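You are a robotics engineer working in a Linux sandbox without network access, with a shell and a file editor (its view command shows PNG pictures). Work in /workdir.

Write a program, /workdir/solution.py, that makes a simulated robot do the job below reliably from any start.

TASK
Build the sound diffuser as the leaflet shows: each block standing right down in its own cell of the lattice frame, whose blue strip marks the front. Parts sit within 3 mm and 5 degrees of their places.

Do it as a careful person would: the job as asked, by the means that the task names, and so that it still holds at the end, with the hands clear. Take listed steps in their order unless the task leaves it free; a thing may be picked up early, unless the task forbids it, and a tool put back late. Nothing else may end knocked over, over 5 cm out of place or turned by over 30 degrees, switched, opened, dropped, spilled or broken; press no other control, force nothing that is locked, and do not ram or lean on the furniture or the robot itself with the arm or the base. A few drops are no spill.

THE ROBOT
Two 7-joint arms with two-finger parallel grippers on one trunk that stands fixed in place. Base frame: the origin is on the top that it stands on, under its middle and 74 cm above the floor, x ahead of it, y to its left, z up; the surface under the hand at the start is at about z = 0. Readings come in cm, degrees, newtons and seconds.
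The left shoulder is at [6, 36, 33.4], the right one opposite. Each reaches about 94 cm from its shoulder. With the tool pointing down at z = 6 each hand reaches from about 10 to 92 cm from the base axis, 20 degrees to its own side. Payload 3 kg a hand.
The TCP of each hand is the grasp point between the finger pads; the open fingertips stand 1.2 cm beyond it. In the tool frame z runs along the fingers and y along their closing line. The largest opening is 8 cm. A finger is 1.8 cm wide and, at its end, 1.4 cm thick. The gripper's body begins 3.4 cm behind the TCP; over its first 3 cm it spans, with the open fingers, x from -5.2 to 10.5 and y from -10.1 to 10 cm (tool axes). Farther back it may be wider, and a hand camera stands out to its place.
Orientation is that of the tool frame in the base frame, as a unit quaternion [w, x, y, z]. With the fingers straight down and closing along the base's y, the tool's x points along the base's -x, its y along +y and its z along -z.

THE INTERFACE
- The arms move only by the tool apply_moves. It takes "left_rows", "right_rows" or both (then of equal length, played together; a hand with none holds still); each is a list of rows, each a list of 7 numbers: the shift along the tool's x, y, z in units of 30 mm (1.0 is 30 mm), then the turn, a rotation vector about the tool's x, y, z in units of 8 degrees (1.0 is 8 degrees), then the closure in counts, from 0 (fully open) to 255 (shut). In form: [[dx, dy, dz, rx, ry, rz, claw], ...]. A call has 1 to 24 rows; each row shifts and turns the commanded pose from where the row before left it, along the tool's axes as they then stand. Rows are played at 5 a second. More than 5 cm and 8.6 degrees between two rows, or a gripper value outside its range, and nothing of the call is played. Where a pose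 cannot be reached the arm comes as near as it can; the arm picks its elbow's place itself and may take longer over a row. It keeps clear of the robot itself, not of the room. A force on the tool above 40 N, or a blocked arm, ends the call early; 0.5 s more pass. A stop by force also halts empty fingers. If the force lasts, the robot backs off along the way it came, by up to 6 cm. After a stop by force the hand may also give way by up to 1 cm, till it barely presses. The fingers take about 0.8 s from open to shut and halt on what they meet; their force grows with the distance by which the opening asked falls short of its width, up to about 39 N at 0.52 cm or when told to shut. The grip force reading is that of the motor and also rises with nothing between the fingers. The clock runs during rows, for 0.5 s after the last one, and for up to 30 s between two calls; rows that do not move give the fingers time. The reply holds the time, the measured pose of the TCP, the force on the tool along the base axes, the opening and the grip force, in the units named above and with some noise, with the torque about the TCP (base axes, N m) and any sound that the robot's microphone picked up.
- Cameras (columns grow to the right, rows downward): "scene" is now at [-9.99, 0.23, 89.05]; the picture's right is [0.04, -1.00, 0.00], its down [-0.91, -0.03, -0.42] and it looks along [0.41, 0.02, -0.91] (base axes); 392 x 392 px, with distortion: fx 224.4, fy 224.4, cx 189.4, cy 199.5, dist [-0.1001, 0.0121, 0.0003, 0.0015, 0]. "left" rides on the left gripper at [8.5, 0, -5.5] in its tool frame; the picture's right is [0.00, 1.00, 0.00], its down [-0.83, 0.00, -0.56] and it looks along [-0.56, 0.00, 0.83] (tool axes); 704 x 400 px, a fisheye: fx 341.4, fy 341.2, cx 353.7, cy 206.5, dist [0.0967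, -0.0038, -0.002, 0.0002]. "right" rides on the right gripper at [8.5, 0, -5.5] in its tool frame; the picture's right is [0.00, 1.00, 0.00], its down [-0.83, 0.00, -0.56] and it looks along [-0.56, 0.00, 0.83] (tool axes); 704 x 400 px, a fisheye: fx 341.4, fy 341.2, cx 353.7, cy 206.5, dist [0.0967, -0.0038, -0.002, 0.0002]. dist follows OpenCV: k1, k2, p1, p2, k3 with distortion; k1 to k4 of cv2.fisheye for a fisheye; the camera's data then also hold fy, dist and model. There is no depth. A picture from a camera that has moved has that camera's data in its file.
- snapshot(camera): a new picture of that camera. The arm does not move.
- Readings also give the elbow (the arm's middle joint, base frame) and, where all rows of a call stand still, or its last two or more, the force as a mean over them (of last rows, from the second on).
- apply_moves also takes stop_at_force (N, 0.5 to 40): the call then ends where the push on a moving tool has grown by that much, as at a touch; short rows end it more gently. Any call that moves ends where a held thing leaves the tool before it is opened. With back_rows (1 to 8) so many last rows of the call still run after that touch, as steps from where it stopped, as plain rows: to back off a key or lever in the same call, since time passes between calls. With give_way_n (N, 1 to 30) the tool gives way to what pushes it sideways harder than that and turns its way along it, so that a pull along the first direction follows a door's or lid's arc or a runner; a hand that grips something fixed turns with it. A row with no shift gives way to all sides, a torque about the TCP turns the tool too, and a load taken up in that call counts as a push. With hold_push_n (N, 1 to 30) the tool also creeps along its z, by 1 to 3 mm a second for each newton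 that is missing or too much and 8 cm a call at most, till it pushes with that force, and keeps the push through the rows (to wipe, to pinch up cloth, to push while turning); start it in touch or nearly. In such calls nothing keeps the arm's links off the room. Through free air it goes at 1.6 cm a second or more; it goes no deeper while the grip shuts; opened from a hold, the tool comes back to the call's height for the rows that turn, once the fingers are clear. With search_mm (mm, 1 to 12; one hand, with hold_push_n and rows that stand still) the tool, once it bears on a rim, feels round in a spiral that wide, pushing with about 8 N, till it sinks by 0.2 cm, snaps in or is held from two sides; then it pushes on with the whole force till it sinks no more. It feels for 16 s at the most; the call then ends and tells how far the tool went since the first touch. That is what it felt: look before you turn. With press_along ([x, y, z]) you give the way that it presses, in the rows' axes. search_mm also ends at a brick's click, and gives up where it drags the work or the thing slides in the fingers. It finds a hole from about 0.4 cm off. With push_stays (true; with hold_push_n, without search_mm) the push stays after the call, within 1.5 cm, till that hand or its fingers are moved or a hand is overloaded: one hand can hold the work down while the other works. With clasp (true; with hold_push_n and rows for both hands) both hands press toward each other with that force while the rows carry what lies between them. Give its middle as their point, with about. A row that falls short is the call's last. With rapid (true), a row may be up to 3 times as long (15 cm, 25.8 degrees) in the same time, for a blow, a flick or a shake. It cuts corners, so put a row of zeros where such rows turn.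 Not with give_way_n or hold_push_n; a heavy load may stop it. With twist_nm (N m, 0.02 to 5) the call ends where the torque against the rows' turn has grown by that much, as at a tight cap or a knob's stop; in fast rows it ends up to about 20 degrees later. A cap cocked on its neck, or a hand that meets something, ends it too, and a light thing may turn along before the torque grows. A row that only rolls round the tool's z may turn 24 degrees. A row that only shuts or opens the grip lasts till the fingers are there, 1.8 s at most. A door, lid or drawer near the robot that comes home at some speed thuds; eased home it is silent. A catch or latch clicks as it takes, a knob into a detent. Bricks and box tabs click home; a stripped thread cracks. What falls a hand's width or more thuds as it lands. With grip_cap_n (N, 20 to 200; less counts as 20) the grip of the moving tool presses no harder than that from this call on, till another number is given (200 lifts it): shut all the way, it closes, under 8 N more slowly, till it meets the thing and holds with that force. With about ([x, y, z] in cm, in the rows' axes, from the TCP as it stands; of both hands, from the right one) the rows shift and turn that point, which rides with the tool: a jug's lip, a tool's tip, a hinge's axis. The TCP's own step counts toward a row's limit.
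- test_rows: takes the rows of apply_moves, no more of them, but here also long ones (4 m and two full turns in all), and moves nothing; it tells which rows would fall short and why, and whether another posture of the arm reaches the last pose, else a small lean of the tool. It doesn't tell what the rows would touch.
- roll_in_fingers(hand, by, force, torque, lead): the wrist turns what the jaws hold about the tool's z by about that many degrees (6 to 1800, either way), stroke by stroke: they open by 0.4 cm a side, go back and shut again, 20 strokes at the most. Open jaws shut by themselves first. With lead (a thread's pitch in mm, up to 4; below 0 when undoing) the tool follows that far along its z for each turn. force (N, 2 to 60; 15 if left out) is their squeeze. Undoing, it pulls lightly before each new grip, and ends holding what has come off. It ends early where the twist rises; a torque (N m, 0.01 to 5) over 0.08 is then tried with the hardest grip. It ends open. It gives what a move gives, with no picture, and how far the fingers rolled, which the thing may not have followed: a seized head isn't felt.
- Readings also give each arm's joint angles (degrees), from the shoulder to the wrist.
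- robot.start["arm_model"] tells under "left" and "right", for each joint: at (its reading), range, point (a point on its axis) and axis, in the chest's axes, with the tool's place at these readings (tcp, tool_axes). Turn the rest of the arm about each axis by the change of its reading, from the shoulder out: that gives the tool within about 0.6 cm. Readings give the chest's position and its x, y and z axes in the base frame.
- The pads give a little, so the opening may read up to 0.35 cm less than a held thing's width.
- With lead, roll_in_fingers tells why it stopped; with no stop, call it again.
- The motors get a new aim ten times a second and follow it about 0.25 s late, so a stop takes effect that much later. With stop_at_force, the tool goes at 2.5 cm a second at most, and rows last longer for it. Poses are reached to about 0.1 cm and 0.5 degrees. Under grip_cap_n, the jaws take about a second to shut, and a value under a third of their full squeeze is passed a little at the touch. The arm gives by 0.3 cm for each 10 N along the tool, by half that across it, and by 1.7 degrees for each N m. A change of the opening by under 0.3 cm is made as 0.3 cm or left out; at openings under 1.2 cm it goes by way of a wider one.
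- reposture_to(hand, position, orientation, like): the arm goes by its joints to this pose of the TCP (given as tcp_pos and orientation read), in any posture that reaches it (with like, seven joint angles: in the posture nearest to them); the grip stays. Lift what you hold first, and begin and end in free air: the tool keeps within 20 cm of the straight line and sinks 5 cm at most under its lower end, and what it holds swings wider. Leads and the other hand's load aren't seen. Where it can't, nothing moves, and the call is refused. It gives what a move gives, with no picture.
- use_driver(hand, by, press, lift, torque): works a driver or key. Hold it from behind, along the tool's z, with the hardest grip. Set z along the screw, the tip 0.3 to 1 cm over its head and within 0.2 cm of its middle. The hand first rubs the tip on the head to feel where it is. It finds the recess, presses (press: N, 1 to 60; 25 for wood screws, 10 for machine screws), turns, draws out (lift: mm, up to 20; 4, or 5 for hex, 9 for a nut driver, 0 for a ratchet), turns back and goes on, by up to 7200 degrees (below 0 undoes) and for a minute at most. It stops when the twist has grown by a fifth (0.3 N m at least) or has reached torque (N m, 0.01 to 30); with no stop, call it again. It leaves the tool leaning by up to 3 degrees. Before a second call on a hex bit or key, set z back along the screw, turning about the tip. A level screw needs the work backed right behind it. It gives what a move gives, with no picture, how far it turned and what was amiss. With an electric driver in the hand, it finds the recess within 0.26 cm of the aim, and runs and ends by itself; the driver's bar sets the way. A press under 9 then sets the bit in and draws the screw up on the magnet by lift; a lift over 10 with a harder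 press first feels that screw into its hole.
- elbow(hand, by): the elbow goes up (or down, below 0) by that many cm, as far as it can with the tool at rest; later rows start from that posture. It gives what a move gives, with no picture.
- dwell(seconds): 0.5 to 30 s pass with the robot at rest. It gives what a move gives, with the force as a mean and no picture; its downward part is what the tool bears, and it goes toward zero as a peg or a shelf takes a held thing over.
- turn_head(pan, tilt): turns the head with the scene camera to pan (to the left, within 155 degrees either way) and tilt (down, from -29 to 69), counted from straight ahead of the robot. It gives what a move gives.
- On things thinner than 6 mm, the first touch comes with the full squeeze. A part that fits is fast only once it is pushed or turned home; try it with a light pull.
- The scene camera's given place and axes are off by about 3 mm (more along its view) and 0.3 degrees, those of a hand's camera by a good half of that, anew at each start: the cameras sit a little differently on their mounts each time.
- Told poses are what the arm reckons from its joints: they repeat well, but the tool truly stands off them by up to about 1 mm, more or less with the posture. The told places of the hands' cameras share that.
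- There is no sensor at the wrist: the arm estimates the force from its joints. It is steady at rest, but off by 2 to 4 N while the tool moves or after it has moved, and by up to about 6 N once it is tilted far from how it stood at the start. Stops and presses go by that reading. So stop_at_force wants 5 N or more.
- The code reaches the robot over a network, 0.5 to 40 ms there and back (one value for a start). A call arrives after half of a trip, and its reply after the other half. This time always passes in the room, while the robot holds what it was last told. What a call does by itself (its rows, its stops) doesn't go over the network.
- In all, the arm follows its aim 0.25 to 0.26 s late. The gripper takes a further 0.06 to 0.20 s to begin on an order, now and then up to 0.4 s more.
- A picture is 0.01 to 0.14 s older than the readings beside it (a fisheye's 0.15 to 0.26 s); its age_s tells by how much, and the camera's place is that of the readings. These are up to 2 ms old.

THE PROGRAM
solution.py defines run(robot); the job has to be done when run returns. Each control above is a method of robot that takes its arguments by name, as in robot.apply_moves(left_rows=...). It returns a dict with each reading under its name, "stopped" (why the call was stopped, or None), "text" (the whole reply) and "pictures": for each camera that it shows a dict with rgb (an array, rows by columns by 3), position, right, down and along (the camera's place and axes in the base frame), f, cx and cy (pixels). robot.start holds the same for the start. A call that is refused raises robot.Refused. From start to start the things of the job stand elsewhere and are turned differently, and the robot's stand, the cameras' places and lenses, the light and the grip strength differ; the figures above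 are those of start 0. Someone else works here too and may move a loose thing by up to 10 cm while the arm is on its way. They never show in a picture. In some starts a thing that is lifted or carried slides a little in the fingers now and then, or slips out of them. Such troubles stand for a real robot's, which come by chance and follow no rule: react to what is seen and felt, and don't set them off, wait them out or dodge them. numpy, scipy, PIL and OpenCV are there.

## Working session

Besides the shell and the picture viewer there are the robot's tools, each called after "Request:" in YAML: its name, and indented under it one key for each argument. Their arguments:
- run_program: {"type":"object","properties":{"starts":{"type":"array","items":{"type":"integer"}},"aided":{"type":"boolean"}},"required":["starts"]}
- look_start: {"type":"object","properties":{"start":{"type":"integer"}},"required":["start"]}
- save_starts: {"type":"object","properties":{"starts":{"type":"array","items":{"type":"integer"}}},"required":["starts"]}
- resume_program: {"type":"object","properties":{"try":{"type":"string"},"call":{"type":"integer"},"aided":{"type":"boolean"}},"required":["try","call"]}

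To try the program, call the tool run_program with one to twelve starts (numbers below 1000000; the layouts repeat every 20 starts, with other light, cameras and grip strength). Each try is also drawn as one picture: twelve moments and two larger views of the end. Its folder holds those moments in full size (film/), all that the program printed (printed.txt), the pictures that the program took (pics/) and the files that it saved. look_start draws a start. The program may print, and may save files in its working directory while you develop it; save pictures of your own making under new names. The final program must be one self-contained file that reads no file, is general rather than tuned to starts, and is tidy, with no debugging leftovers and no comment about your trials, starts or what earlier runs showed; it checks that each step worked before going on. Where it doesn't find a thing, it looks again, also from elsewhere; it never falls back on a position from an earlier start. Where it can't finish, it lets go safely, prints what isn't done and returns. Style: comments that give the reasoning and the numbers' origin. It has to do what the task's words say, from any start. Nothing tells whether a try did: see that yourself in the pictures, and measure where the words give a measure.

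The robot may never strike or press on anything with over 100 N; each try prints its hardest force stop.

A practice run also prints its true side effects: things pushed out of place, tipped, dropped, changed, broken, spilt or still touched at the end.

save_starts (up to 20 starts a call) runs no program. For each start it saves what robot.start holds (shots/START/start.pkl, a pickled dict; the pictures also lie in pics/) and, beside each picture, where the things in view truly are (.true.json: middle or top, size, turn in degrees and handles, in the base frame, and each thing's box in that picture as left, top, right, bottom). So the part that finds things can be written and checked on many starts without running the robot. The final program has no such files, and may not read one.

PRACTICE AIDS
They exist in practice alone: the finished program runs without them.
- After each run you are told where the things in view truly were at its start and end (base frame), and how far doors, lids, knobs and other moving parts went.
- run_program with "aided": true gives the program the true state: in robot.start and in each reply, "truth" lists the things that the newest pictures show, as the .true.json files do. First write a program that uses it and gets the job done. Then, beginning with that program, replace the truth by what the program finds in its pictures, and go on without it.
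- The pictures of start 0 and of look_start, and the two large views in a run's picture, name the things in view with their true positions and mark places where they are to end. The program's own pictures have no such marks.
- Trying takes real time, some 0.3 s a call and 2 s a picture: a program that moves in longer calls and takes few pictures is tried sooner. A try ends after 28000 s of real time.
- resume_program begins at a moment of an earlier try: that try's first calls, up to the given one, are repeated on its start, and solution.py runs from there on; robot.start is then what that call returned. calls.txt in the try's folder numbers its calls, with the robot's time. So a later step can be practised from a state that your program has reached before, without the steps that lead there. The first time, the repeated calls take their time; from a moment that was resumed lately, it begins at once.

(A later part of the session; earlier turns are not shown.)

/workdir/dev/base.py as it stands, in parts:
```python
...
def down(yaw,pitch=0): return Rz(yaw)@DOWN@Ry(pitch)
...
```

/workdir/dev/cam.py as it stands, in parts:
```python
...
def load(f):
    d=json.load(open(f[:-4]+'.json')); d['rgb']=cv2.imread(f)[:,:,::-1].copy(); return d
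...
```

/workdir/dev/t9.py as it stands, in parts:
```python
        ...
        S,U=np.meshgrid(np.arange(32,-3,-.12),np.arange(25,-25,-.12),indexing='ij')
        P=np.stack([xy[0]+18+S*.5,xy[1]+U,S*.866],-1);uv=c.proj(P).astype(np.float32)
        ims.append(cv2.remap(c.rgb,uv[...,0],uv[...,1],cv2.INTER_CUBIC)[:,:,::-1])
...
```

View /workdir/pics/o.png

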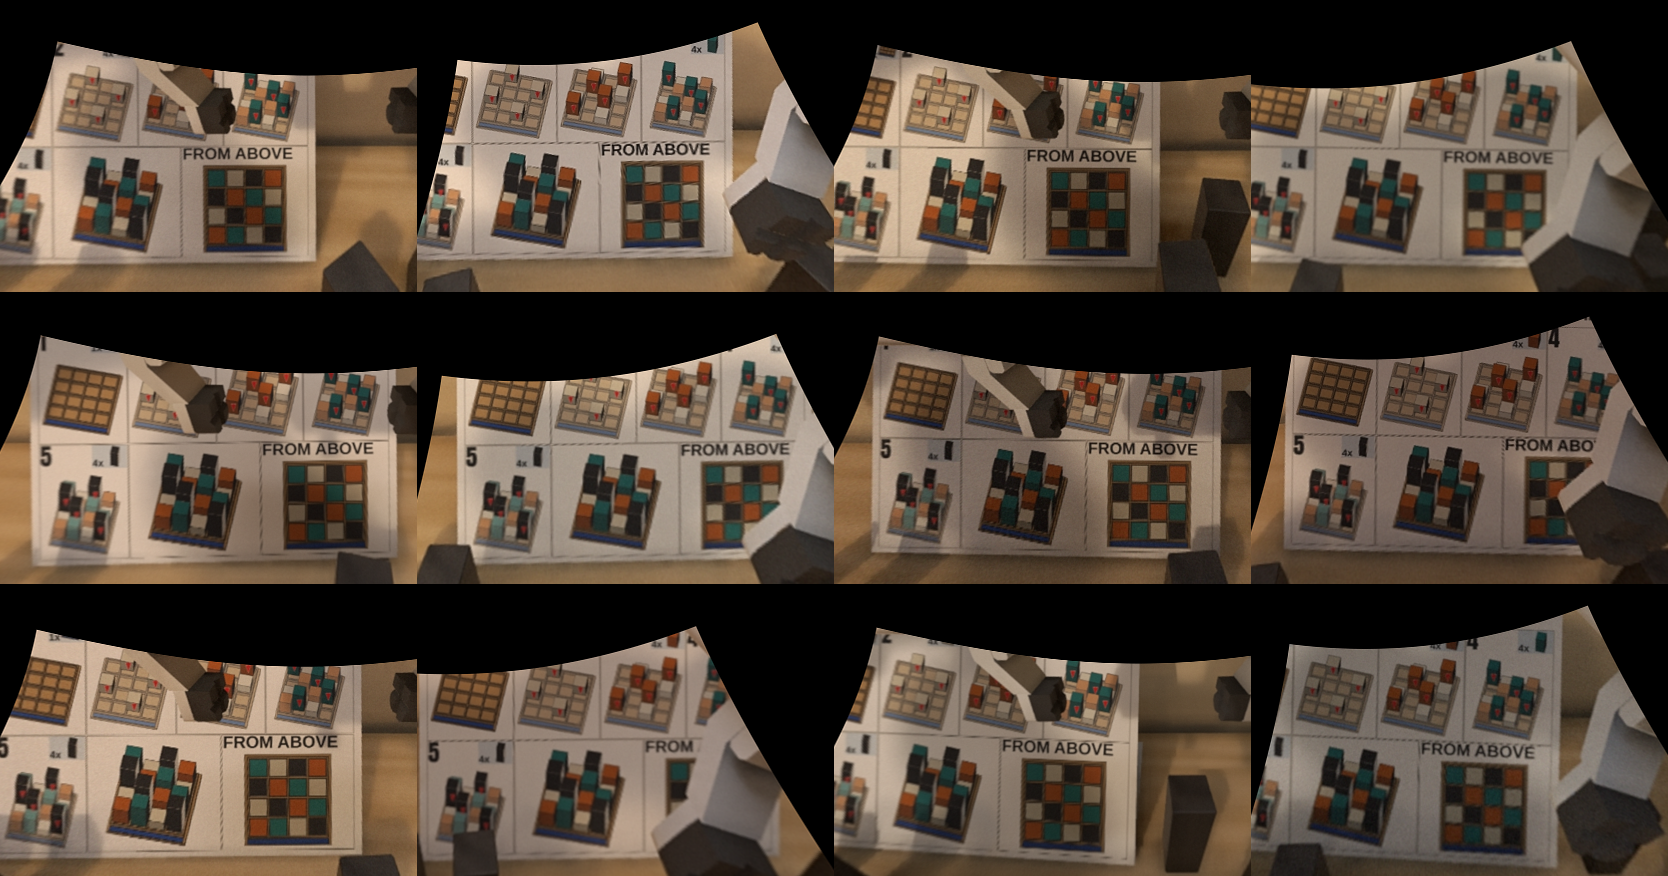

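```bash
mkdir -p /workdir/src; cd /workdir; cat > src/a_geometry.py <<'EOF'
"""Build the sound diffuser: sixteen blocks into a lattice frame, as the leaflet shows.

The program finds the frame, reads the plan off the leaflet, calibrates each arm against the
lattice, and then sets the blocks in, the short ones first. A cell leaves a block 1 mm of play
on each side, so every block is measured again in the fingers before it is lowered, and is
lowered by feel. Lengths are in cm, angles in degrees, forces in N.
"""
import itertools

import cv2
import numpy as np
from scipy.ndimage import gaussian_filter1d
from scipy.spatial.transform import Rotation

# The kit, as measured. The lengths stand in the order of the leaflet's steps.
SIDE = 3.8
LENGTH = {"white": 4.5, "orange": 7.0, "teal": 9.5, "black": 12.0}
PITCH, WALL = 4.4, 0.4            # of the lattice; a cell is 4.0 wide
FLOOR, RIM = 1.2, 3.0             # heights of the cells' floor and of the walls' tops
STRIP_LENGTH, STRIP_AHEAD = 17.2, 9.9   # the blue strip, and its distance from the frame's middle
JIG_HALF, JIG_TOP = 11.8, 1.8     # the screwed-down jig that holds the frame
SHEET = (43.0, 30.5)              # the leaflet's width and height
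SHEET_LEAN = 30.0                 # it leans back this far from the vertical
PLAN_PITCH = 2.3                  # the squares of its view "from above"
PLAN_OFF_MIDDLE = 13.0            # that view's middle lies this far right of the sheet's

# The robot, from its description.
FULL_OPENING = 8.0
FINGERTIP = 1.2                   # the tips stand this far beyond the TCP
CAMERA_IN_TOOL = np.array([8.5, 0.0, -5.5])
TOOL_DOWN = np.diag([-1.0, 1.0, -1.0])
UP = np.array([0.0, 0.0, 1.0])


# ---------------------------------------------------------------- geometry

def turned(x=0.0, y=0.0, z=0.0):
    """The matrix of a rotation vector given in degrees."""
    return Rotation.from_rotvec([x, y, z], degrees=True).as_matrix()


def rotation_vector(matrix):
    return Rotation.from_matrix(matrix).as_rotvec(degrees=True)


def unit(vectors):
    return vectors / (np.linalg.norm(vectors, axis=-1, keepdims=True) + 1e-12)


class Pose:
    """A place and three axes (the columns of a matrix); a @ b is b as seen from a's parent."""

    def __init__(self, place=(0, 0, 0), axes=np.eye(3)):
        self.place, self.axes = np.array(place, float), np.array(axes, float)

    def __matmul__(self, other):
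        return Pose(self.apply(other.place), self.axes @ other.axes)

    def apply(self, points):
        return np.asarray(points) @ self.axes.T + self.place

    def inverse(self):
        return Pose(-self.place @ self.axes, self.axes.T)

    def shifted(self, by):
        return Pose(self.place + by, self.axes)

    def at_height(self, z):
        return Pose([self.place[0], self.place[1], z], self.axes)

    def nudged(self, change):
        """Shifted along and turned about its own axes by six numbers."""
        return self @ Pose(change[:3], turned(*change[3:]))

    @property
    def heading(self):
        """The turn about the vertical, read off the y axis (a tool's closing line)."""
        return np.degrees(np.arctan2(-self.axes[0, 1], self.axes[1, 1]))


def tool_pose(place, heading, pitch=0.0):
    """Fingers down. At heading 0 they close along y and the camera is on the robot's side."""
    return Pose(place, turned(z=heading) @ TOOL_DOWN @ turned(y=pitch))


class Box:
    def __init__(self, pose, half):
        self.pose, self.half = pose, np.array(half, float)

    @staticmethod
    def between(low, high):
        low, high = np.array(low, float), np.array(high, float)
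        return Box(Pose((low + high) / 2), np.abs(high - low) / 2)

    def carried_by(self, pose):
        return Box(pose @ self.pose, self.half)

    def corners(self):
        return self.pose.apply(np.array(list(itertools.product((-1, 1), repeat=3))) * self.half)


class Block(Box):
    """A block; its z axis runs along its length."""

    def __init__(self, colour, pose):
        super().__init__(pose, [SIDE / 2, SIDE / 2, LENGTH[colour] / 2])
        self.colour = colour

    @staticmethod
    def standing(colour, foot, heading):
        return Block(colour, Pose(foot + UP * LENGTH[colour] / 2, turned(z=heading)))

    def carried_by(self, pose):
        return Block(self.colour, pose @ self.pose)

    @property
    def top(self):
        return self.pose.apply([0, 0, self.half[2]])

    @property
    def foot(self):
        return self.pose.apply([0, 0, -self.half[2]])

    @property
    def lean(self):
        return np.degrees(np.arccos(min(1.0, abs(self.pose.axes[2, 2]))))


def hand_boxes(opening):
    """The gripper in its tool frame: pads, slanting fingers, body, camera boom, wrist."""
    boxes = []
    for side in (-1, 1):
        inner = side * opening / 2
        boxes.append(Box.between([-0.9, inner, -0.6], [0.9, inner + side * 1.5, FINGERTIP]))
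        boxes.append(Box.between([-1.1, inner, -3.4], [1.1, inner + side * 2.7, -0.6]))
    return boxes + [Box.between([-2.6, -10.2, -11.0], [2.6, 10.2, -3.4]),
                    Box.between([-5.3, -1.8, -9.0], [10.6, 1.8, -4.3]),
                    Box.between([-7.0, -7.0, -24.0], [7.0, 7.0, -10.5])]


def stacked(boxes):
    return (np.array([box.pose.place for box in boxes]), np.array([box.pose.axes for box in boxes]),
            np.array([box.half for box in boxes]))


def clearance(boxes, obstacles, plenty=3.0):
    """The least gap between two sets of boxes, by separating axes; below 0 where they overlap."""
    if not boxes or not obstacles:
        return plenty
    (place_a, axes_a, half_a), (place_b, axes_b, half_b) = stacked(boxes), stacked(obstacles)
    reach_a = (np.abs(axes_a) * half_a[:, None]).sum(2)
    reach_b = (np.abs(axes_b) * half_b[:, None]).sum(2)
    apart = np.abs(place_a[:, None] - place_b) - reach_a[:, None] - reach_b
    a, b = np.nonzero(apart.max(2) < plenty)
    if not len(a):
        return plenty
    rows_a, rows_b = axes_a[a].transpose(0, 2, 1), axes_b[b].transpose(0, 2, 1)
    crossed = np.cross(rows_a[:, :, None], rows_b[:, None]).reshape(-1, 9, 3)
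    tests = unit(np.concatenate([rows_a, rows_b, crossed], 1))
    gap = (np.abs((tests * (place_a[a] - place_b[b])[:, None]).sum(2))
           - (np.abs(tests @ axes_a[a]) * half_a[a][:, None]).sum(2)
           - (np.abs(tests @ axes_b[b]) * half_b[b][:, None]).sum(2))
    gap[np.abs(tests).sum(2) < 0.5] = -np.inf       # parallel edges give no axis
    return min(plenty, gap.max(1).min())

EOF
cat > src/b_vision.py <<'EOF'

# ---------------------------------------------------------------- pictures

def soft(value, threshold, width):
    """A smooth step from 0 to 1 round the threshold."""
    return 0.5 + 0.5 * np.tanh((value - threshold) / width)


def pick(image, pixels):
    """The image's values at pixel places of any shape, interpolated."""
    flat = np.asarray(pixels, np.float32).reshape(-1, 2)
    padded = np.pad(flat, ((0, -len(flat) % 1024 + 1024), (0, 0))).reshape(-1, 1024, 2)
    values = cv2.remap(image, padded, None, cv2.INTER_LINEAR, borderMode=cv2.BORDER_REPLICATE)
    return values.reshape(-1, *image.shape[2:])[:len(flat)].reshape(pixels.shape[:-1] + image.shape[2:])


def grid(first, second):
    return np.meshgrid(first, second, indexing="ij")


class View:
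    """One picture, with the camera's pose and the fingers that stand in it."""

    def __init__(self, shot, fingers=()):
        self.told = Pose(shot["position"], Rotation.from_matrix(
            np.array([shot["right"], shot["down"], shot["along"]]).T).as_matrix())
        self.pose, self.fingers = self.told, list(fingers)
        self.focal, self.middle = np.array([shot["f"], shot["fy"]]), np.array([shot["cx"], shot["cy"]])
        self.lens, self.fisheye = np.array(shot["dist"], float), shot["model"] == "fisheye"
        rgb = np.asarray(shot["rgb"], np.float32)
        self.size = np.array(rgb.shape[1::-1])
        # Blur spreads light, not grey values: only in linear light does an edge lie unbiased.
        self.light = (rgb / 255) ** 2.2
        # Hues are log(red/green) and log(blue/green), which shade hardly alters, and log(green).
        logs = np.log(cv2.GaussianBlur(rgb, (0, 0), 1.0 if self.fisheye else 0.6) + 4)
        self.hues = np.dstack([logs[..., 0] - logs[..., 1], logs[..., 2] - logs[..., 1], logs[..., 1]])

    def project(self, points, pose=None):
        pose = pose or self.pose
        x, y, z = np.moveaxis((points - pose.place) @ pose.axes, -1, 0)
        if self.fisheye:
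            radius = np.hypot(x, y) + 1e-9
            angle = np.minimum(np.arctan2(radius, z), 1.5)
            scale = angle * np.polyval([*self.lens[::-1], 1], angle * angle) / radius
            x, y = x * scale, y * scale
        else:
            k1, k2, p1, p2, k3 = self.lens
            x, y = x / np.maximum(z, 0.1), y / np.maximum(z, 0.1)
            r2 = x * x + y * y
            scale = np.polyval([k3, k2, k1, 1], r2)
            x, y = (x * scale + 2 * p1 * x * y + p2 * (r2 + 2 * x * x),
                    y * scale + 2 * p2 * x * y + p1 * (r2 + 2 * y * y))
        return np.stack([x, y], -1) * self.focal + self.middle

    def inside(self, pixels, border=4):
        return ((pixels > border) & (pixels < self.size - 1 - border)).all(-1)

    def sees(self, points, boxes=(), margin=0.15):
        """Which points lie in the picture with no finger and none of the boxes before them."""
        seen = self.inside(self.project(points))
        for box in [*self.fingers, *boxes]:
            origin = (self.pose.place - box.pose.place) @ box.pose.axes
            rays = (points - self.pose.place) @ box.pose.axes + 1e-9
            near, far = (-box.half - margin - origin) / rays, (box.half + margin - origin) / rays
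            enter, leave = np.minimum(near, far).max(-1), np.maximum(near, far).min(-1)
            seen &= ~((enter < leave) & (enter < 1) & (leave > 0))
        return seen

    def hues_at(self, points):
        return pick(self.hues, self.project(points))

    def table_hue(self):
        """Most of the work area is bare table: its median hue holds this camera's colour cast."""
        x, y = grid(np.arange(0.0, 55), np.arange(-40.0, 41))
        points = np.stack([x, y, 0 * x], -1)
        return np.median(self.hues_at(points)[self.sees(points)], 0)


def likeness(colour, hues):
    """From 0 to 1, how far hues (less the table's) are those of a block of this colour."""
    red, blue, level = np.moveaxis(hues, -1, 0)
    if colour == "teal":          # red -0.4 to -0.9
        return soft(-red, 0.27, 0.08)
    if colour == "orange":        # red 0.26 to 0.65; the guitar's lacquer lies beyond
        return soft(red, 0.2, 0.05) * soft(-red, -0.85, 0.08) * soft(-blue, -0.05, 0.05)
    if colour == "black":         # level -0.5 to -1.8, without hue
        return soft(-level, 0.42, 0.1) * soft(-np.abs(red + 0.04), -0.24, 0.05)
    # White is bluer (blue less red 0.25 to 0.37) and brighter than the table, on its upper faces.
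    return soft(blue - red, 0.17, 0.05) * soft(level, -0.05, 0.15) * soft(red, -0.3, 0.05)


class Edges:
    """Where a picture shows the edges that a model expects at some points.

    With walls set, only a fall of brightness along `outward` counts, else any change of colour.
    """

    def __init__(self, view, points, along, outward, reach, walls=False):
        pixels = view.project(points)
        tangent = view.project(points + along) - pixels
        self.normal = unit(tangent)[:, ::-1] * [1, -1]
        self.normal *= np.sign(((view.project(points + 0.1 * outward) - pixels) * self.normal).sum(1)
                               + 1e-9)[:, None]
        steps = np.arange(-reach - 2.5, reach + 2.6, 0.5)
        patch = (pixels[:, None, None] + self.normal[:, None, None] * steps[:, None, None]
                 + tangent[:, None, None] * np.linspace(-1, 1, 9)[:, None])
        profile = pick(view.light, patch).mean(2)
        slope = 2 * gaussian_filter1d(profile, 1.4, axis=1, order=1) / (profile.mean(1, keepdims=True) + 0.001)
        if walls:
            strength = -slope.mean(2)
        else:                     # hue counts more than brightness, which shadows change too
            strength = np.sqrt(slope.mean(2) ** 2 + 5 * slope.var(2))
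        best = 5 + (strength * np.exp(-0.35 * (steps / reach) ** 2))[:, 5:-5].argmax(1)
        before, peak, after = (strength[np.arange(len(best)), best + k] for k in (-1, 0, 1))
        bend = before - 2 * peak + after - 1e-9
        between = 0.5 * (before - after) / bend
        self.offset = steps[best] + 0.5 * np.clip(between, -1, 1)
        self.found = pixels + self.normal * self.offset[:, None]
        # A slope of 0.04 per pixel is about what grain and wood figure reach.
        self.weight = np.clip((peak - 0.03) / 0.07, 0, 1) * (bend < 0) * (np.abs(between) < 1.2)

    def misses(self, pixels):
        return ((pixels - self.found) * self.normal).sum(1)


def adjust(misses, weights, values, spread, tolerance):
    """Robust least squares on edge misses (pixels), holding the values near 0 by their spread."""
    base = misses(values)
    slopes = np.array([(misses(values + 0.01 * step) - base) / 0.01 for step in np.eye(len(values))]).T
    prior, change = np.diag(np.asarray(spread, float) ** -2), np.zeros(len(values))
    for _ in range(6):
        # Neighbouring points share their errors, so each counts as good to one pixel only.
        weight = weights / (1 + ((base + slopes @ change) / tolerance) ** 2) ** 2
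        change = -np.linalg.solve(slopes.T * weight @ slopes + prior, slopes.T * weight @ base + prior @ values)
    return values + change


# ---------------------------------------------------------------- the frame
# The frame's pose lies on the table under its middle, with x away from the blue strip.

def wall_edges():
    """Points on both edges of every wall's top, between the crossings: place, along, outward."""
    places, alongs, outwards = [], [], []
    for across, along in (np.eye(3)[[0, 1]], np.eye(3)[[1, 0]]):
        for wall, cell, part, side in itertools.product(range(-2, 3), range(4), (-0.2, 0.2), (-1, 1)):
            places.append(across * (wall * PITCH + side * WALL / 2)
                          + along * (cell - 1.5 + part) * PITCH + UP * RIM)
            alongs.append(along * 0.8)
            outwards.append(across * side)
    return np.array(places), np.array(alongs), np.array(outwards)


def wall_contrast(view, frame):
    """How much brighter the walls' tops are than what lies beside them, were the frame there."""
    places, _, outwards = wall_edges()
    on, off = frame.apply(places - outwards * WALL / 2), frame.apply(places + outwards * 0.3)
    contrast = np.clip(view.hues_at(on)[:, 2] - view.hues_at(off)[:, 2], -0.3, 0.3)
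    return (contrast * view.sees(on)).mean()


def find_frame(view):
    """The frame's rough pose from its blue strip, or None. The leaflet's strips are far shorter."""
    xs, ys = np.arange(0, 65, 0.2), np.arange(-40, 40, 0.2)
    x, y = grid(xs, ys)
    points = np.stack([x, y, FLOOR + 0 * x], -1)
    hues = view.hues_at(points) - view.table_hue()
    blue = (hues[..., 1] > 0.6) & (hues[..., 1] - hues[..., 0] > 0.8) & view.sees(points)
    count, labels = cv2.connectedComponents(blue.astype(np.uint8))
    frames = []
    for label in range(1, count):
        spots = points[labels == label][:, :2]
        if len(spots) < 100:
            continue
        across, along = np.linalg.eigh(np.cov(spots.T))[1].T
        if abs(np.ptp(spots @ along) - STRIP_LENGTH) > 2.0 or (spots @ across).std() > 0.7:
            continue
        for back in (across, -across):
            frames.append(Pose([*(spots.mean(0) + back * STRIP_AHEAD), 0],
                               turned(z=np.degrees(np.arctan2(back[1], back[0])))))
    shifts = [[a, b, 0, 0, 0, c] for a in np.arange(-0.8, 0.9, 0.2) for b in np.arange(-0.8, 0.9, 0.2)
              for c in (-2, -1, 0, 1, 2)]
    best = max((frame.nudged(shift) for frame in frames for shift in shifts),
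               key=lambda frame: wall_contrast(view, frame), default=None)
    return best if best and wall_contrast(view, best) > 0.06 else None


def calibrate(views, frame, boxes):
    """Fit an arm's pictures of the lattice to the frame's pose.

    Two small errors explain them all: the camera's on its mount, and the arm's own, which near
    the frame is one rigid shift. Returns both, and the share of edges within a pixel.
    """
    places, alongs, outwards = wall_edges()
    points, alongs, outwards = frame.apply(places), alongs @ frame.axes.T, outwards @ frame.axes.T
    spread = [0.15] * 3 + [0.15] * 3 + [0.4, 0.4, 0.1, 0.08, 0.08, 0.8]

    def errors(values):
        return Pose().nudged(values[:6]), frame.nudged(values[6:]) @ frame.inverse()

    def misses(values):
        mount, offset = errors(values)
        return np.concatenate([edge.misses(view.project(points[seen], offset @ view.told @ mount))
                               for view, seen, edge in measured])

    values = np.zeros(12)
    for reach in (7, 6, 4, 3, 2, 2):
        mount, offset = errors(values)
        measured = []
        for view in views:
            view.pose = offset @ view.told @ mount
            seen = view.sees(points, boxes, 0.5)
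            measured.append((view, seen, Edges(view, points[seen], alongs[seen], outwards[seen], reach, True)))
        weights = np.concatenate([edge.weight for _, _, edge in measured])
        values = adjust(misses, weights, values, spread, reach / 2)
    return (*errors(values), (weights * (np.abs(misses(values)) < 1)).sum() / max(weights.sum(), 200))


# ---------------------------------------------------------------- the leaflet

def read_plan(view, frame):
    """Find the leaflet's view "from above" and read it: (plan, the sheet as a box), or None.

    The picture is laid flat on planes behind the frame. The plan is a grid of sixteen plain
    squares over a blue bar, four of each colour; its printed size tells the right plane.
    plan[row, column] counts from the back and from the left, as the leaflet is read.
    """
    step = PLAN_PITCH / 12
    rise, across = grid(np.arange(20, -3, -step), np.arange(35, -35, -step))
    cells = list(itertools.product(range(4), repeat=2))
    best_score, best = 0.1, None
    for distance, heading in itertools.product(np.arange(13.0, 27), (-10, -5, 0, 5, 10)):
        sheet = frame @ Pose([distance, 0, 0], turned(z=heading) @ turned(y=SHEET_LEAN))
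        points = sheet.apply(np.stack([0 * rise, across, rise], -1))
        hues = view.hues_at(points)
        mean = cv2.blur(hues, (9, 9))
        mottle = np.sqrt(np.maximum(cv2.blur(hues ** 2, (9, 9)) - mean ** 2, 0).sum(2))
        bar = cv2.blur(hues[..., 1] - hues[..., 0], (41, 1))

        def part(image, row, column):
            return image[row:len(image) - 50 + row, column:image.shape[1] - 40 + column]

        squares = np.array([part(mean, 12 * row, 12 * column) for row, column in cells])
        by_red = np.argsort(squares[..., 0], 0)
        red = np.take_along_axis(squares[..., 0], by_red, 0)
        level = np.sort(np.take_along_axis(squares[..., 2], by_red[4:12], 0), 0)
        margin = np.minimum.reduce([red[4] - red[3], red[12] - red[11], level[4] - level[3],
                                    part(bar, 45, 18) - (squares[..., 1] - squares[..., 0]).mean(0)])
        mottled = np.mean([part(mottle, 12 * row, 12 * column) for row, column in cells], 0)
        score = np.minimum(margin, 0.3) - mottled
        at = np.unravel_index(score.argmax(), score.shape)
        if score[at] > best_score:
            best_score, order = score[at], by_red[:, at[0], at[1]]
            greys = sorted(order[4:12], key=lambda index: squares[index][at][2])
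            colours = ["teal"] * 4 + ["black"] * 4 + ["white"] * 4 + ["orange"] * 4
            plan = {cells[index]: colour for index, colour in zip([*order[:4], *greys, *order[12:]], colours)}
            middle = across[at] - 1.5 * PLAN_PITCH + PLAN_OFF_MIDDLE
            # The box is made thick, to take in the stand behind the sheet.
            best = plan, Box(sheet @ Pose([8, middle, SHEET[1] / 2]), [8.5, SHEET[0] / 2 + 1, SHEET[1] / 2 + 0.5])
    return best

EOF
cat > dev/lib.py <<'EOF'
import pickle,json,time,glob
import numpy as np
for f in sorted(glob.glob('/workdir/src/*.py')): exec(compile(open(f).read(),f,'exec'))
np.set_printoptions(linewidth=200,suppress=True,precision=2)
def tool(s,h):
    w,x,y,z=s[h+'_orientation']; return Pose(s[h+'_tcp_pos'],Rotation.from_quat([x,y,z,w]).as_matrix())
def oldview(l):
    if l[1]=='scene': return View(l[2]['pictures']['scene'])
    return View(l[2]['pictures'][l[1]],[b.carried_by(tool(l[3],l[1])) for b in hand_boxes(l[3][l[1]+'_grip_width'])[:4]])
OLD=[f'/workdir/runs/004_start{s}/log.pkl' for s in range(20,30)]+[f'/workdir/runs/005_start{s}/log.pkl' for s in [30,31,33,36,38,39]]
EOF
cat > dev/u1.py <<'EOF'
exec(open('/workdir/dev/lib.py').read())
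for i in range(20):
    s=pickle.load(open(f'shots/{i}/start.pkl','rb')); v=View(s['pictures']['scene']); t=time.time(); f=find_frame(v)
    print(i,f and (f.place[:2],round(f.heading,1),round(wall_contrast(v,f),2)),round(time.time()-t,1),end=' | ')
print()
for fn in OLD:
    L=pickle.load(open(fn,'rb')); out=[]
    for l in L:
        if l[0]=='mid':
            v=oldview(l); f=find_frame(v); out.append(f and (f.place[:2],round(f.heading,1),round(wall_contrast(v,f),2)))
    t=time.time();r=read_plan(oldview([l for l in L if l[0]=='leaf'][0]),f)
    print(fn[-10:-8],*out,r and (''.join(r[0][k][0] for k in sorted(r[0])),(f.inverse()@r[1].pose).apply([-8,0,-SHEET[1]/2]),round(r[1].pose.heading)),round(time.time()-t,1))
    if '005' in fn:
        for h in ('left','right'):
            m,o,q=calibrate([oldview(l) for l in L if l[1]==h and l[0] in('mid','lat')],f,[]); print('   ',m.place,rotation_vector(m.axes),(o.inverse()@f).place,rotation_vector(o.axes),round(q,2))
EOF
python3 dev/u1.py | sed 's/np.float64//g; s/np.float32//g; s/array//g'
```

```text
0 (([25.17,  2.62]), (-0.0), (0.1)) 2.8 | 1 (([35.45, -2.22]), (-0.5), (0.09)) 2.8 | 2 None 0.1 | 3 (([35.35, -2.27]), (0.0), (0.13)) 3.0 | 4 (([35.33,  2.74]), (-0.3), (0.1)) 2.8 | 5 (([35.17, -1.64]), (0.0), (0.1)) 2.3 | 6 (([35.38, -7.97]), (-0.9), (0.1)) 3.0 | 7 None 0.1 | 8 None 0.1 | 9 None 0.1 | 10 None 0.1 | 11 (([35.36, -1.82]), (0.1), (0.1)) 3.6 | 12 (([36.08, -1.7 ]), (0.2), (0.09)) 3.1 | 13 (([35.4 ,  2.85]), (0.5), (0.14)) 2.8 | 14 (([34.77, -2.14]), (0.1), (0.14)) 2.6 | 15 None 0.1 | 16 None 0.1 | 17 None 0.1 | 18 (([36.  , -7.45]), (0.1), (0.11)) 2.2 | 19 (([30.51,  2.85]), (0.2), (0.09)) 2.5 | 
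20 (([24.8 ,  2.68]), (0.0), (0.26)) (([25.17,  2.31]), (0.3), (0.23)) ('twbobotwwbototwb', ([20.  , -0.49,  0.  ]), 0) 2.5
21 (([34.9 , -2.54]), (-0.0), (0.25)) (([35.14, -2.4 ]), (0.0), (0.26)) ('twbobotwwbototwb', ([19.  , -0.68,  0.  ]), 0) 2.6
22 (([34.88, -2.31]), (-0.2), (0.28)) (([35.1 , -2.64]), (0.0), (0.28)) ('twbobotwwbototwb', ([17.64,  4.09,  0.  ]), 5) 2.8
23 (([34.44, -2.56]), (-0.7), (0.27)) (([35.27, -2.54]), (-0.4), (0.28)) ('twbobotwwbototwb', ([18.63,  7.15,  0.  ]), -5) 2.8
24 (([35.1 ,  2.54]), (-0.0), (0.25)) (([35.3 ,  2.58]), (0.0), (0.28)) ('twbobotwwbototwb', ([17.49,  5.81,  0.  ]), 5) 2.6
25 (([35.3 , -2.56]), (-0.0), (0.28)) (([35.16, -2.22]), (0.4), (0.28)) ('twbobotwwbototwb', ([18.  ,  8.71,  0.  ]), 0) 2.9
26 (([34.9 , -7.49]), (0.0), (0.28)) (([35.1, -7.4]), (-0.0), (0.27)) ('twbobotwwbototwb', ([18.41,  4.67,  0.  ]), -5) 3.7
27 (([34.9 , -2.44]), (-0.0), (0.28)) (([35.1, -2.1]), (-0.0), (0.28)) ('twbobotwwbototwb', ([17.  , 10.62,  0.  ]), 0) 3.7
28 (([34.7 , -2.15]), (-0.1), (0.25)) (([35.1 , -2.56]), (0.0), (0.28)) ('twbobotwwbototwb', ([20.  , -1.07,  0.  ]), 0) 3.0
29 (([34.99,  7.48]), (-0.2), (0.28)) (([35.04,  7.35]), (-0.2), (0.25)) ('twbobotwwbototwb', ([18.  ,  7.56,  0.  ]), 0) 2.9
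30 (([30.15,  2.38]), (0.0), (0.24)) (([30.3 ,  2.53]), (0.1), (0.17)) ('twbobotwwbototwb', ([18.  ,  8.71,  0.  ]), 0) 2.8
    [-0.12  0.06  0.33] [ 0.14 -0.05 -0.  ] [30.    2.46  0.02] [-0.01  0.03 -0.01] 0.96
    [0.09 0.18 0.23] [0.08 0.1  0.04] [30.12  2.59 -0.08] [-0.04  0.03  0.01] 0.94
31 (([34.95, -2.15]), (-0.1), (0.27)) (([35.15, -2.53]), (-0.2), (0.27)) ('twbobotwwbototwb', ([18.  ,  7.75,  0.  ]), 0) 2.6
    [ 0.02  0.23 -0.13] [-0.22  0.05 -0.04] [35.04 -2.52 -0.06] [-0.01  0.03 -0.15] 0.95
    [-0.18  0.03 -0.1 ] [-0.07  0.48 -0.17] [34.98 -2.44  0.1 ] [ 0.05  0.   -0.54] 0.95
33 (([34.83,  2.61]), (0.0), (0.25)) (([34.9 ,  2.56]), (-0.0), (0.23)) ('twbobotwwbototwb', ([19.  , -1.07,  0.  ]), 0) 3.0
    [ 0.03 -0.06 -0.12] [-0.09  0.09 -0.02] [34.91  2.68  0.04] [-0.06 -0.02  0.03] 0.96
    [-0.1   0.17  0.2 ] [ 0.22  0.16 -0.06] [34.92  2.46 -0.09] [-0.    0.01 -0.07] 0.96
36 (([29.9 ,  2.57]), (0.0), (0.27)) (([30.33,  2.21]), (-0.1), (0.26)) ('twbobotwwbototwb', ([19.  ,  0.47,  0.  ]), 0) 4.3
    [0.1  0.09 0.25] [-0.12  0.05 -0.05] [30.02  2.47  0.1 ] [ 0.02 -0.01 -0.13] 0.96
    [0.07 0.29 0.03] [-0.01  0.15 -0.07] [30.05  2.63 -0.11] [-0.03 -0.02  0.  ] 0.95
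38 (([34.9 , -7.18]), (0.1), (0.25)) (([35.48, -7.57]), (-0.1), (0.24)) ('twbobotwwbototwb', ([17.  ,  3.53,  0.  ]), 0) 4.1
    [ 0.07  0.19 -0.11] [-0.04 -0.07 -0.02] [34.97 -7.48 -0.04] [-0.03  0.02 -0.1 ] 0.95
    [0.03 0.08 0.35] [ 0.07  0.34 -0.06] [35.2  -7.48  0.11] [-0.06  0.03 -0.12] 0.95
39 (([29.66,  2.87]), (0.3), (0.27)) (([29.96,  2.67]), (0.2), (0.26)) ('twbobotwwbototwb', ([18.93, 10.58,  0.  ]), -5) 3.4
    [0.07 0.14 0.  ] [0.03 0.18 0.01] [29.97  2.61 -0.1 ] [ 0.02  0.03 -0.12] 0.95
    [-0.11 -0.11 -0.32] [ 0.05  0.3  -0.14] [29.86  2.47 -0.13] [ 0.01 -0.01 -0.05] 0.97
```

```bash
cd /workdir && ls && cat src/a_geometry.py
```

```text
dev
pics
runs
shots
solution.py
src
start0
"""Build the sound diffuser: sixteen blocks into a lattice frame, as the leaflet shows.

The program finds the frame, reads the plan off the leaflet, calibrates each arm against the
lattice, and then sets the blocks in, the short ones first. A cell leaves a block 1 mm of play
on each side, so every block is measured again in the fingers before it is lowered, and is
lowered by feel. Lengths are in cm, angles in degrees, forces in N.
"""
import itertools

import cv2
import numpy as np
from scipy.ndimage import gaussian_filter1d
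from scipy.spatial.transform import Rotation

# The kit, as measured. The lengths stand in the order of the leaflet's steps.
SIDE = 3.8
LENGTH = {"white": 4.5, "orange": 7.0, "teal": 9.5, "black": 12.0}
PITCH, WALL = 4.4, 0.4            # of the lattice; a cell is 4.0 wide
FLOOR, RIM = 1.2, 3.0             # heights of the cells' floor and of the walls' tops
STRIP_LENGTH, STRIP_AHEAD = 17.2, 9.9   # the blue strip, and its distance from the frame's middle
JIG_HALF, JIG_TOP = 11.8, 1.8     # the screwed-down jig that holds the frame
SHEET = (43.0, 30.5)              # the leaflet's width and height
SHEET_LEAN = 30.0                 # it leans back this far from the vertical
PLAN_PITCH = 2.3                  # the squares of its view "from above"
PLAN_OFF_MIDDLE = 13.0            # that view's middle lies this far right of the sheet's

# The robot, from its description.
FULL_OPENING = 8.0
FINGERTIP = 1.2                   # the tips stand this far beyond the TCP
CAMERA_IN_TOOL = np.array([8.5, 0.0, -5.5])
TOOL_DOWN = np.diag([-1.0, 1.0, -1.0])
UP = np.array([0.0, 0.0, 1.0])


# ---------------------------------------------------------------- geometry

def turned(x=0.0, y=0.0, z=0.0):
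    """The matrix of a rotation vector given in degrees."""
    return Rotation.from_rotvec([x, y, z], degrees=True).as_matrix()


def rotation_vector(matrix):
    return Rotation.from_matrix(matrix).as_rotvec(degrees=True)


def unit(vectors):
    return vectors / (np.linalg.norm(vectors, axis=-1, keepdims=True) + 1e-12)


class Pose:
    """A place and three axes (the columns of a matrix); a @ b is b as seen from a's parent."""

    def __init__(self, place=(0, 0, 0), axes=np.eye(3)):
        self.place, self.axes = np.array(place, float), np.array(axes, float)

    def __matmul__(self, other):
        return Pose(self.apply(other.place), self.axes @ other.axes)

    def apply(self, points):
        return np.asarray(points) @ self.axes.T + self.place

    def inverse(self):
        return Pose(-self.place @ self.axes, self.axes.T)

    def shifted(self, by):
        return Pose(self.place + by, self.axes)

    def at_height(self, z):
        return Pose([self.place[0], self.place[1], z], self.axes)

    def nudged(self, change):
        """Shifted along and turned about its own axes by six numbers."""
        return self @ Pose(change[:3], turned(*change[3:]))

    @property
    def heading(self):
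        """The turn about the vertical, read off the y axis (a tool's closing line)."""
        return np.degrees(np.arctan2(-self.axes[0, 1], self.axes[1, 1]))


def tool_pose(place, heading, pitch=0.0):
    """Fingers down. At heading 0 they close along y and the camera is on the robot's side."""
    return Pose(place, turned(z=heading) @ TOOL_DOWN @ turned(y=pitch))


class Box:
    def __init__(self, pose, half):
        self.pose, self.half = pose, np.array(half, float)

    @staticmethod
    def between(low, high):
        low, high = np.array(low, float), np.array(high, float)
        return Box(Pose((low + high) / 2), np.abs(high - low) / 2)

    def carried_by(self, pose):
        return Box(pose @ self.pose, self.half)

    def corners(self):
        return self.pose.apply(np.array(list(itertools.product((-1, 1), repeat=3))) * self.half)


class Block(Box):
    """A block; its z axis runs along its length."""

    def __init__(self, colour, pose):
        super().__init__(pose, [SIDE / 2, SIDE / 2, LENGTH[colour] / 2])
        self.colour = colour

    @staticmethod
    def standing(colour, foot, heading):
        return Block(colour, Pose(foot + UP * LENGTH[colour] / 2, turned(z=heading)))

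    def carried_by(self, pose):
        return Block(self.colour, pose @ self.pose)

    @property
    def top(self):
        return self.pose.apply([0, 0, self.half[2]])

    @property
    def foot(self):
        return self.pose.apply([0, 0, -self.half[2]])

    @property
    def lean(self):
        return np.degrees(np.arccos(min(1.0, abs(self.pose.axes[2, 2]))))


def hand_boxes(opening):
    """The gripper in its tool frame: pads, slanting fingers, body, camera boom, wrist."""
    boxes = []
    for side in (-1, 1):
        inner = side * opening / 2
        boxes.append(Box.between([-0.9, inner, -0.6], [0.9, inner + side * 1.5, FINGERTIP]))
        boxes.append(Box.between([-1.1, inner, -3.4], [1.1, inner + side * 2.7, -0.6]))
    return boxes + [Box.between([-2.6, -10.2, -11.0], [2.6, 10.2, -3.4]),
                    Box.between([-5.3, -1.8, -9.0], [10.6, 1.8, -4.3]),
                    Box.between([-7.0, -7.0, -24.0], [7.0, 7.0, -10.5])]


def stacked(boxes):
    return (np.array([box.pose.place for box in boxes]), np.array([box.pose.axes for box in boxes]),
            np.array([box.half for box in boxes]))


def clearance(boxes, obstacles, plenty=3.0):
    """The least gap between two sets of boxes, by separating axes; below 0 where they overlap."""
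    if not boxes or not obstacles:
        return plenty
    (place_a, axes_a, half_a), (place_b, axes_b, half_b) = stacked(boxes), stacked(obstacles)
    reach_a = (np.abs(axes_a) * half_a[:, None]).sum(2)
    reach_b = (np.abs(axes_b) * half_b[:, None]).sum(2)
    apart = np.abs(place_a[:, None] - place_b) - reach_a[:, None] - reach_b
    a, b = np.nonzero(apart.max(2) < plenty)
    if not len(a):
        return plenty
    rows_a, rows_b = axes_a[a].transpose(0, 2, 1), axes_b[b].transpose(0, 2, 1)
    crossed = np.cross(rows_a[:, :, None], rows_b[:, None]).reshape(-1, 9, 3)
    tests = unit(np.concatenate([rows_a, rows_b, crossed], 1))
    gap = (np.abs((tests * (place_a[a] - place_b[b])[:, None]).sum(2))
           - (np.abs(tests @ axes_a[a]) * half_a[a][:, None]).sum(2)
           - (np.abs(tests @ axes_b[b]) * half_b[b][:, None]).sum(2))
    gap[np.abs(tests).sum(2) < 0.5] = -np.inf       # parallel edges give no axis
    return min(plenty, gap.max(1).min())
```

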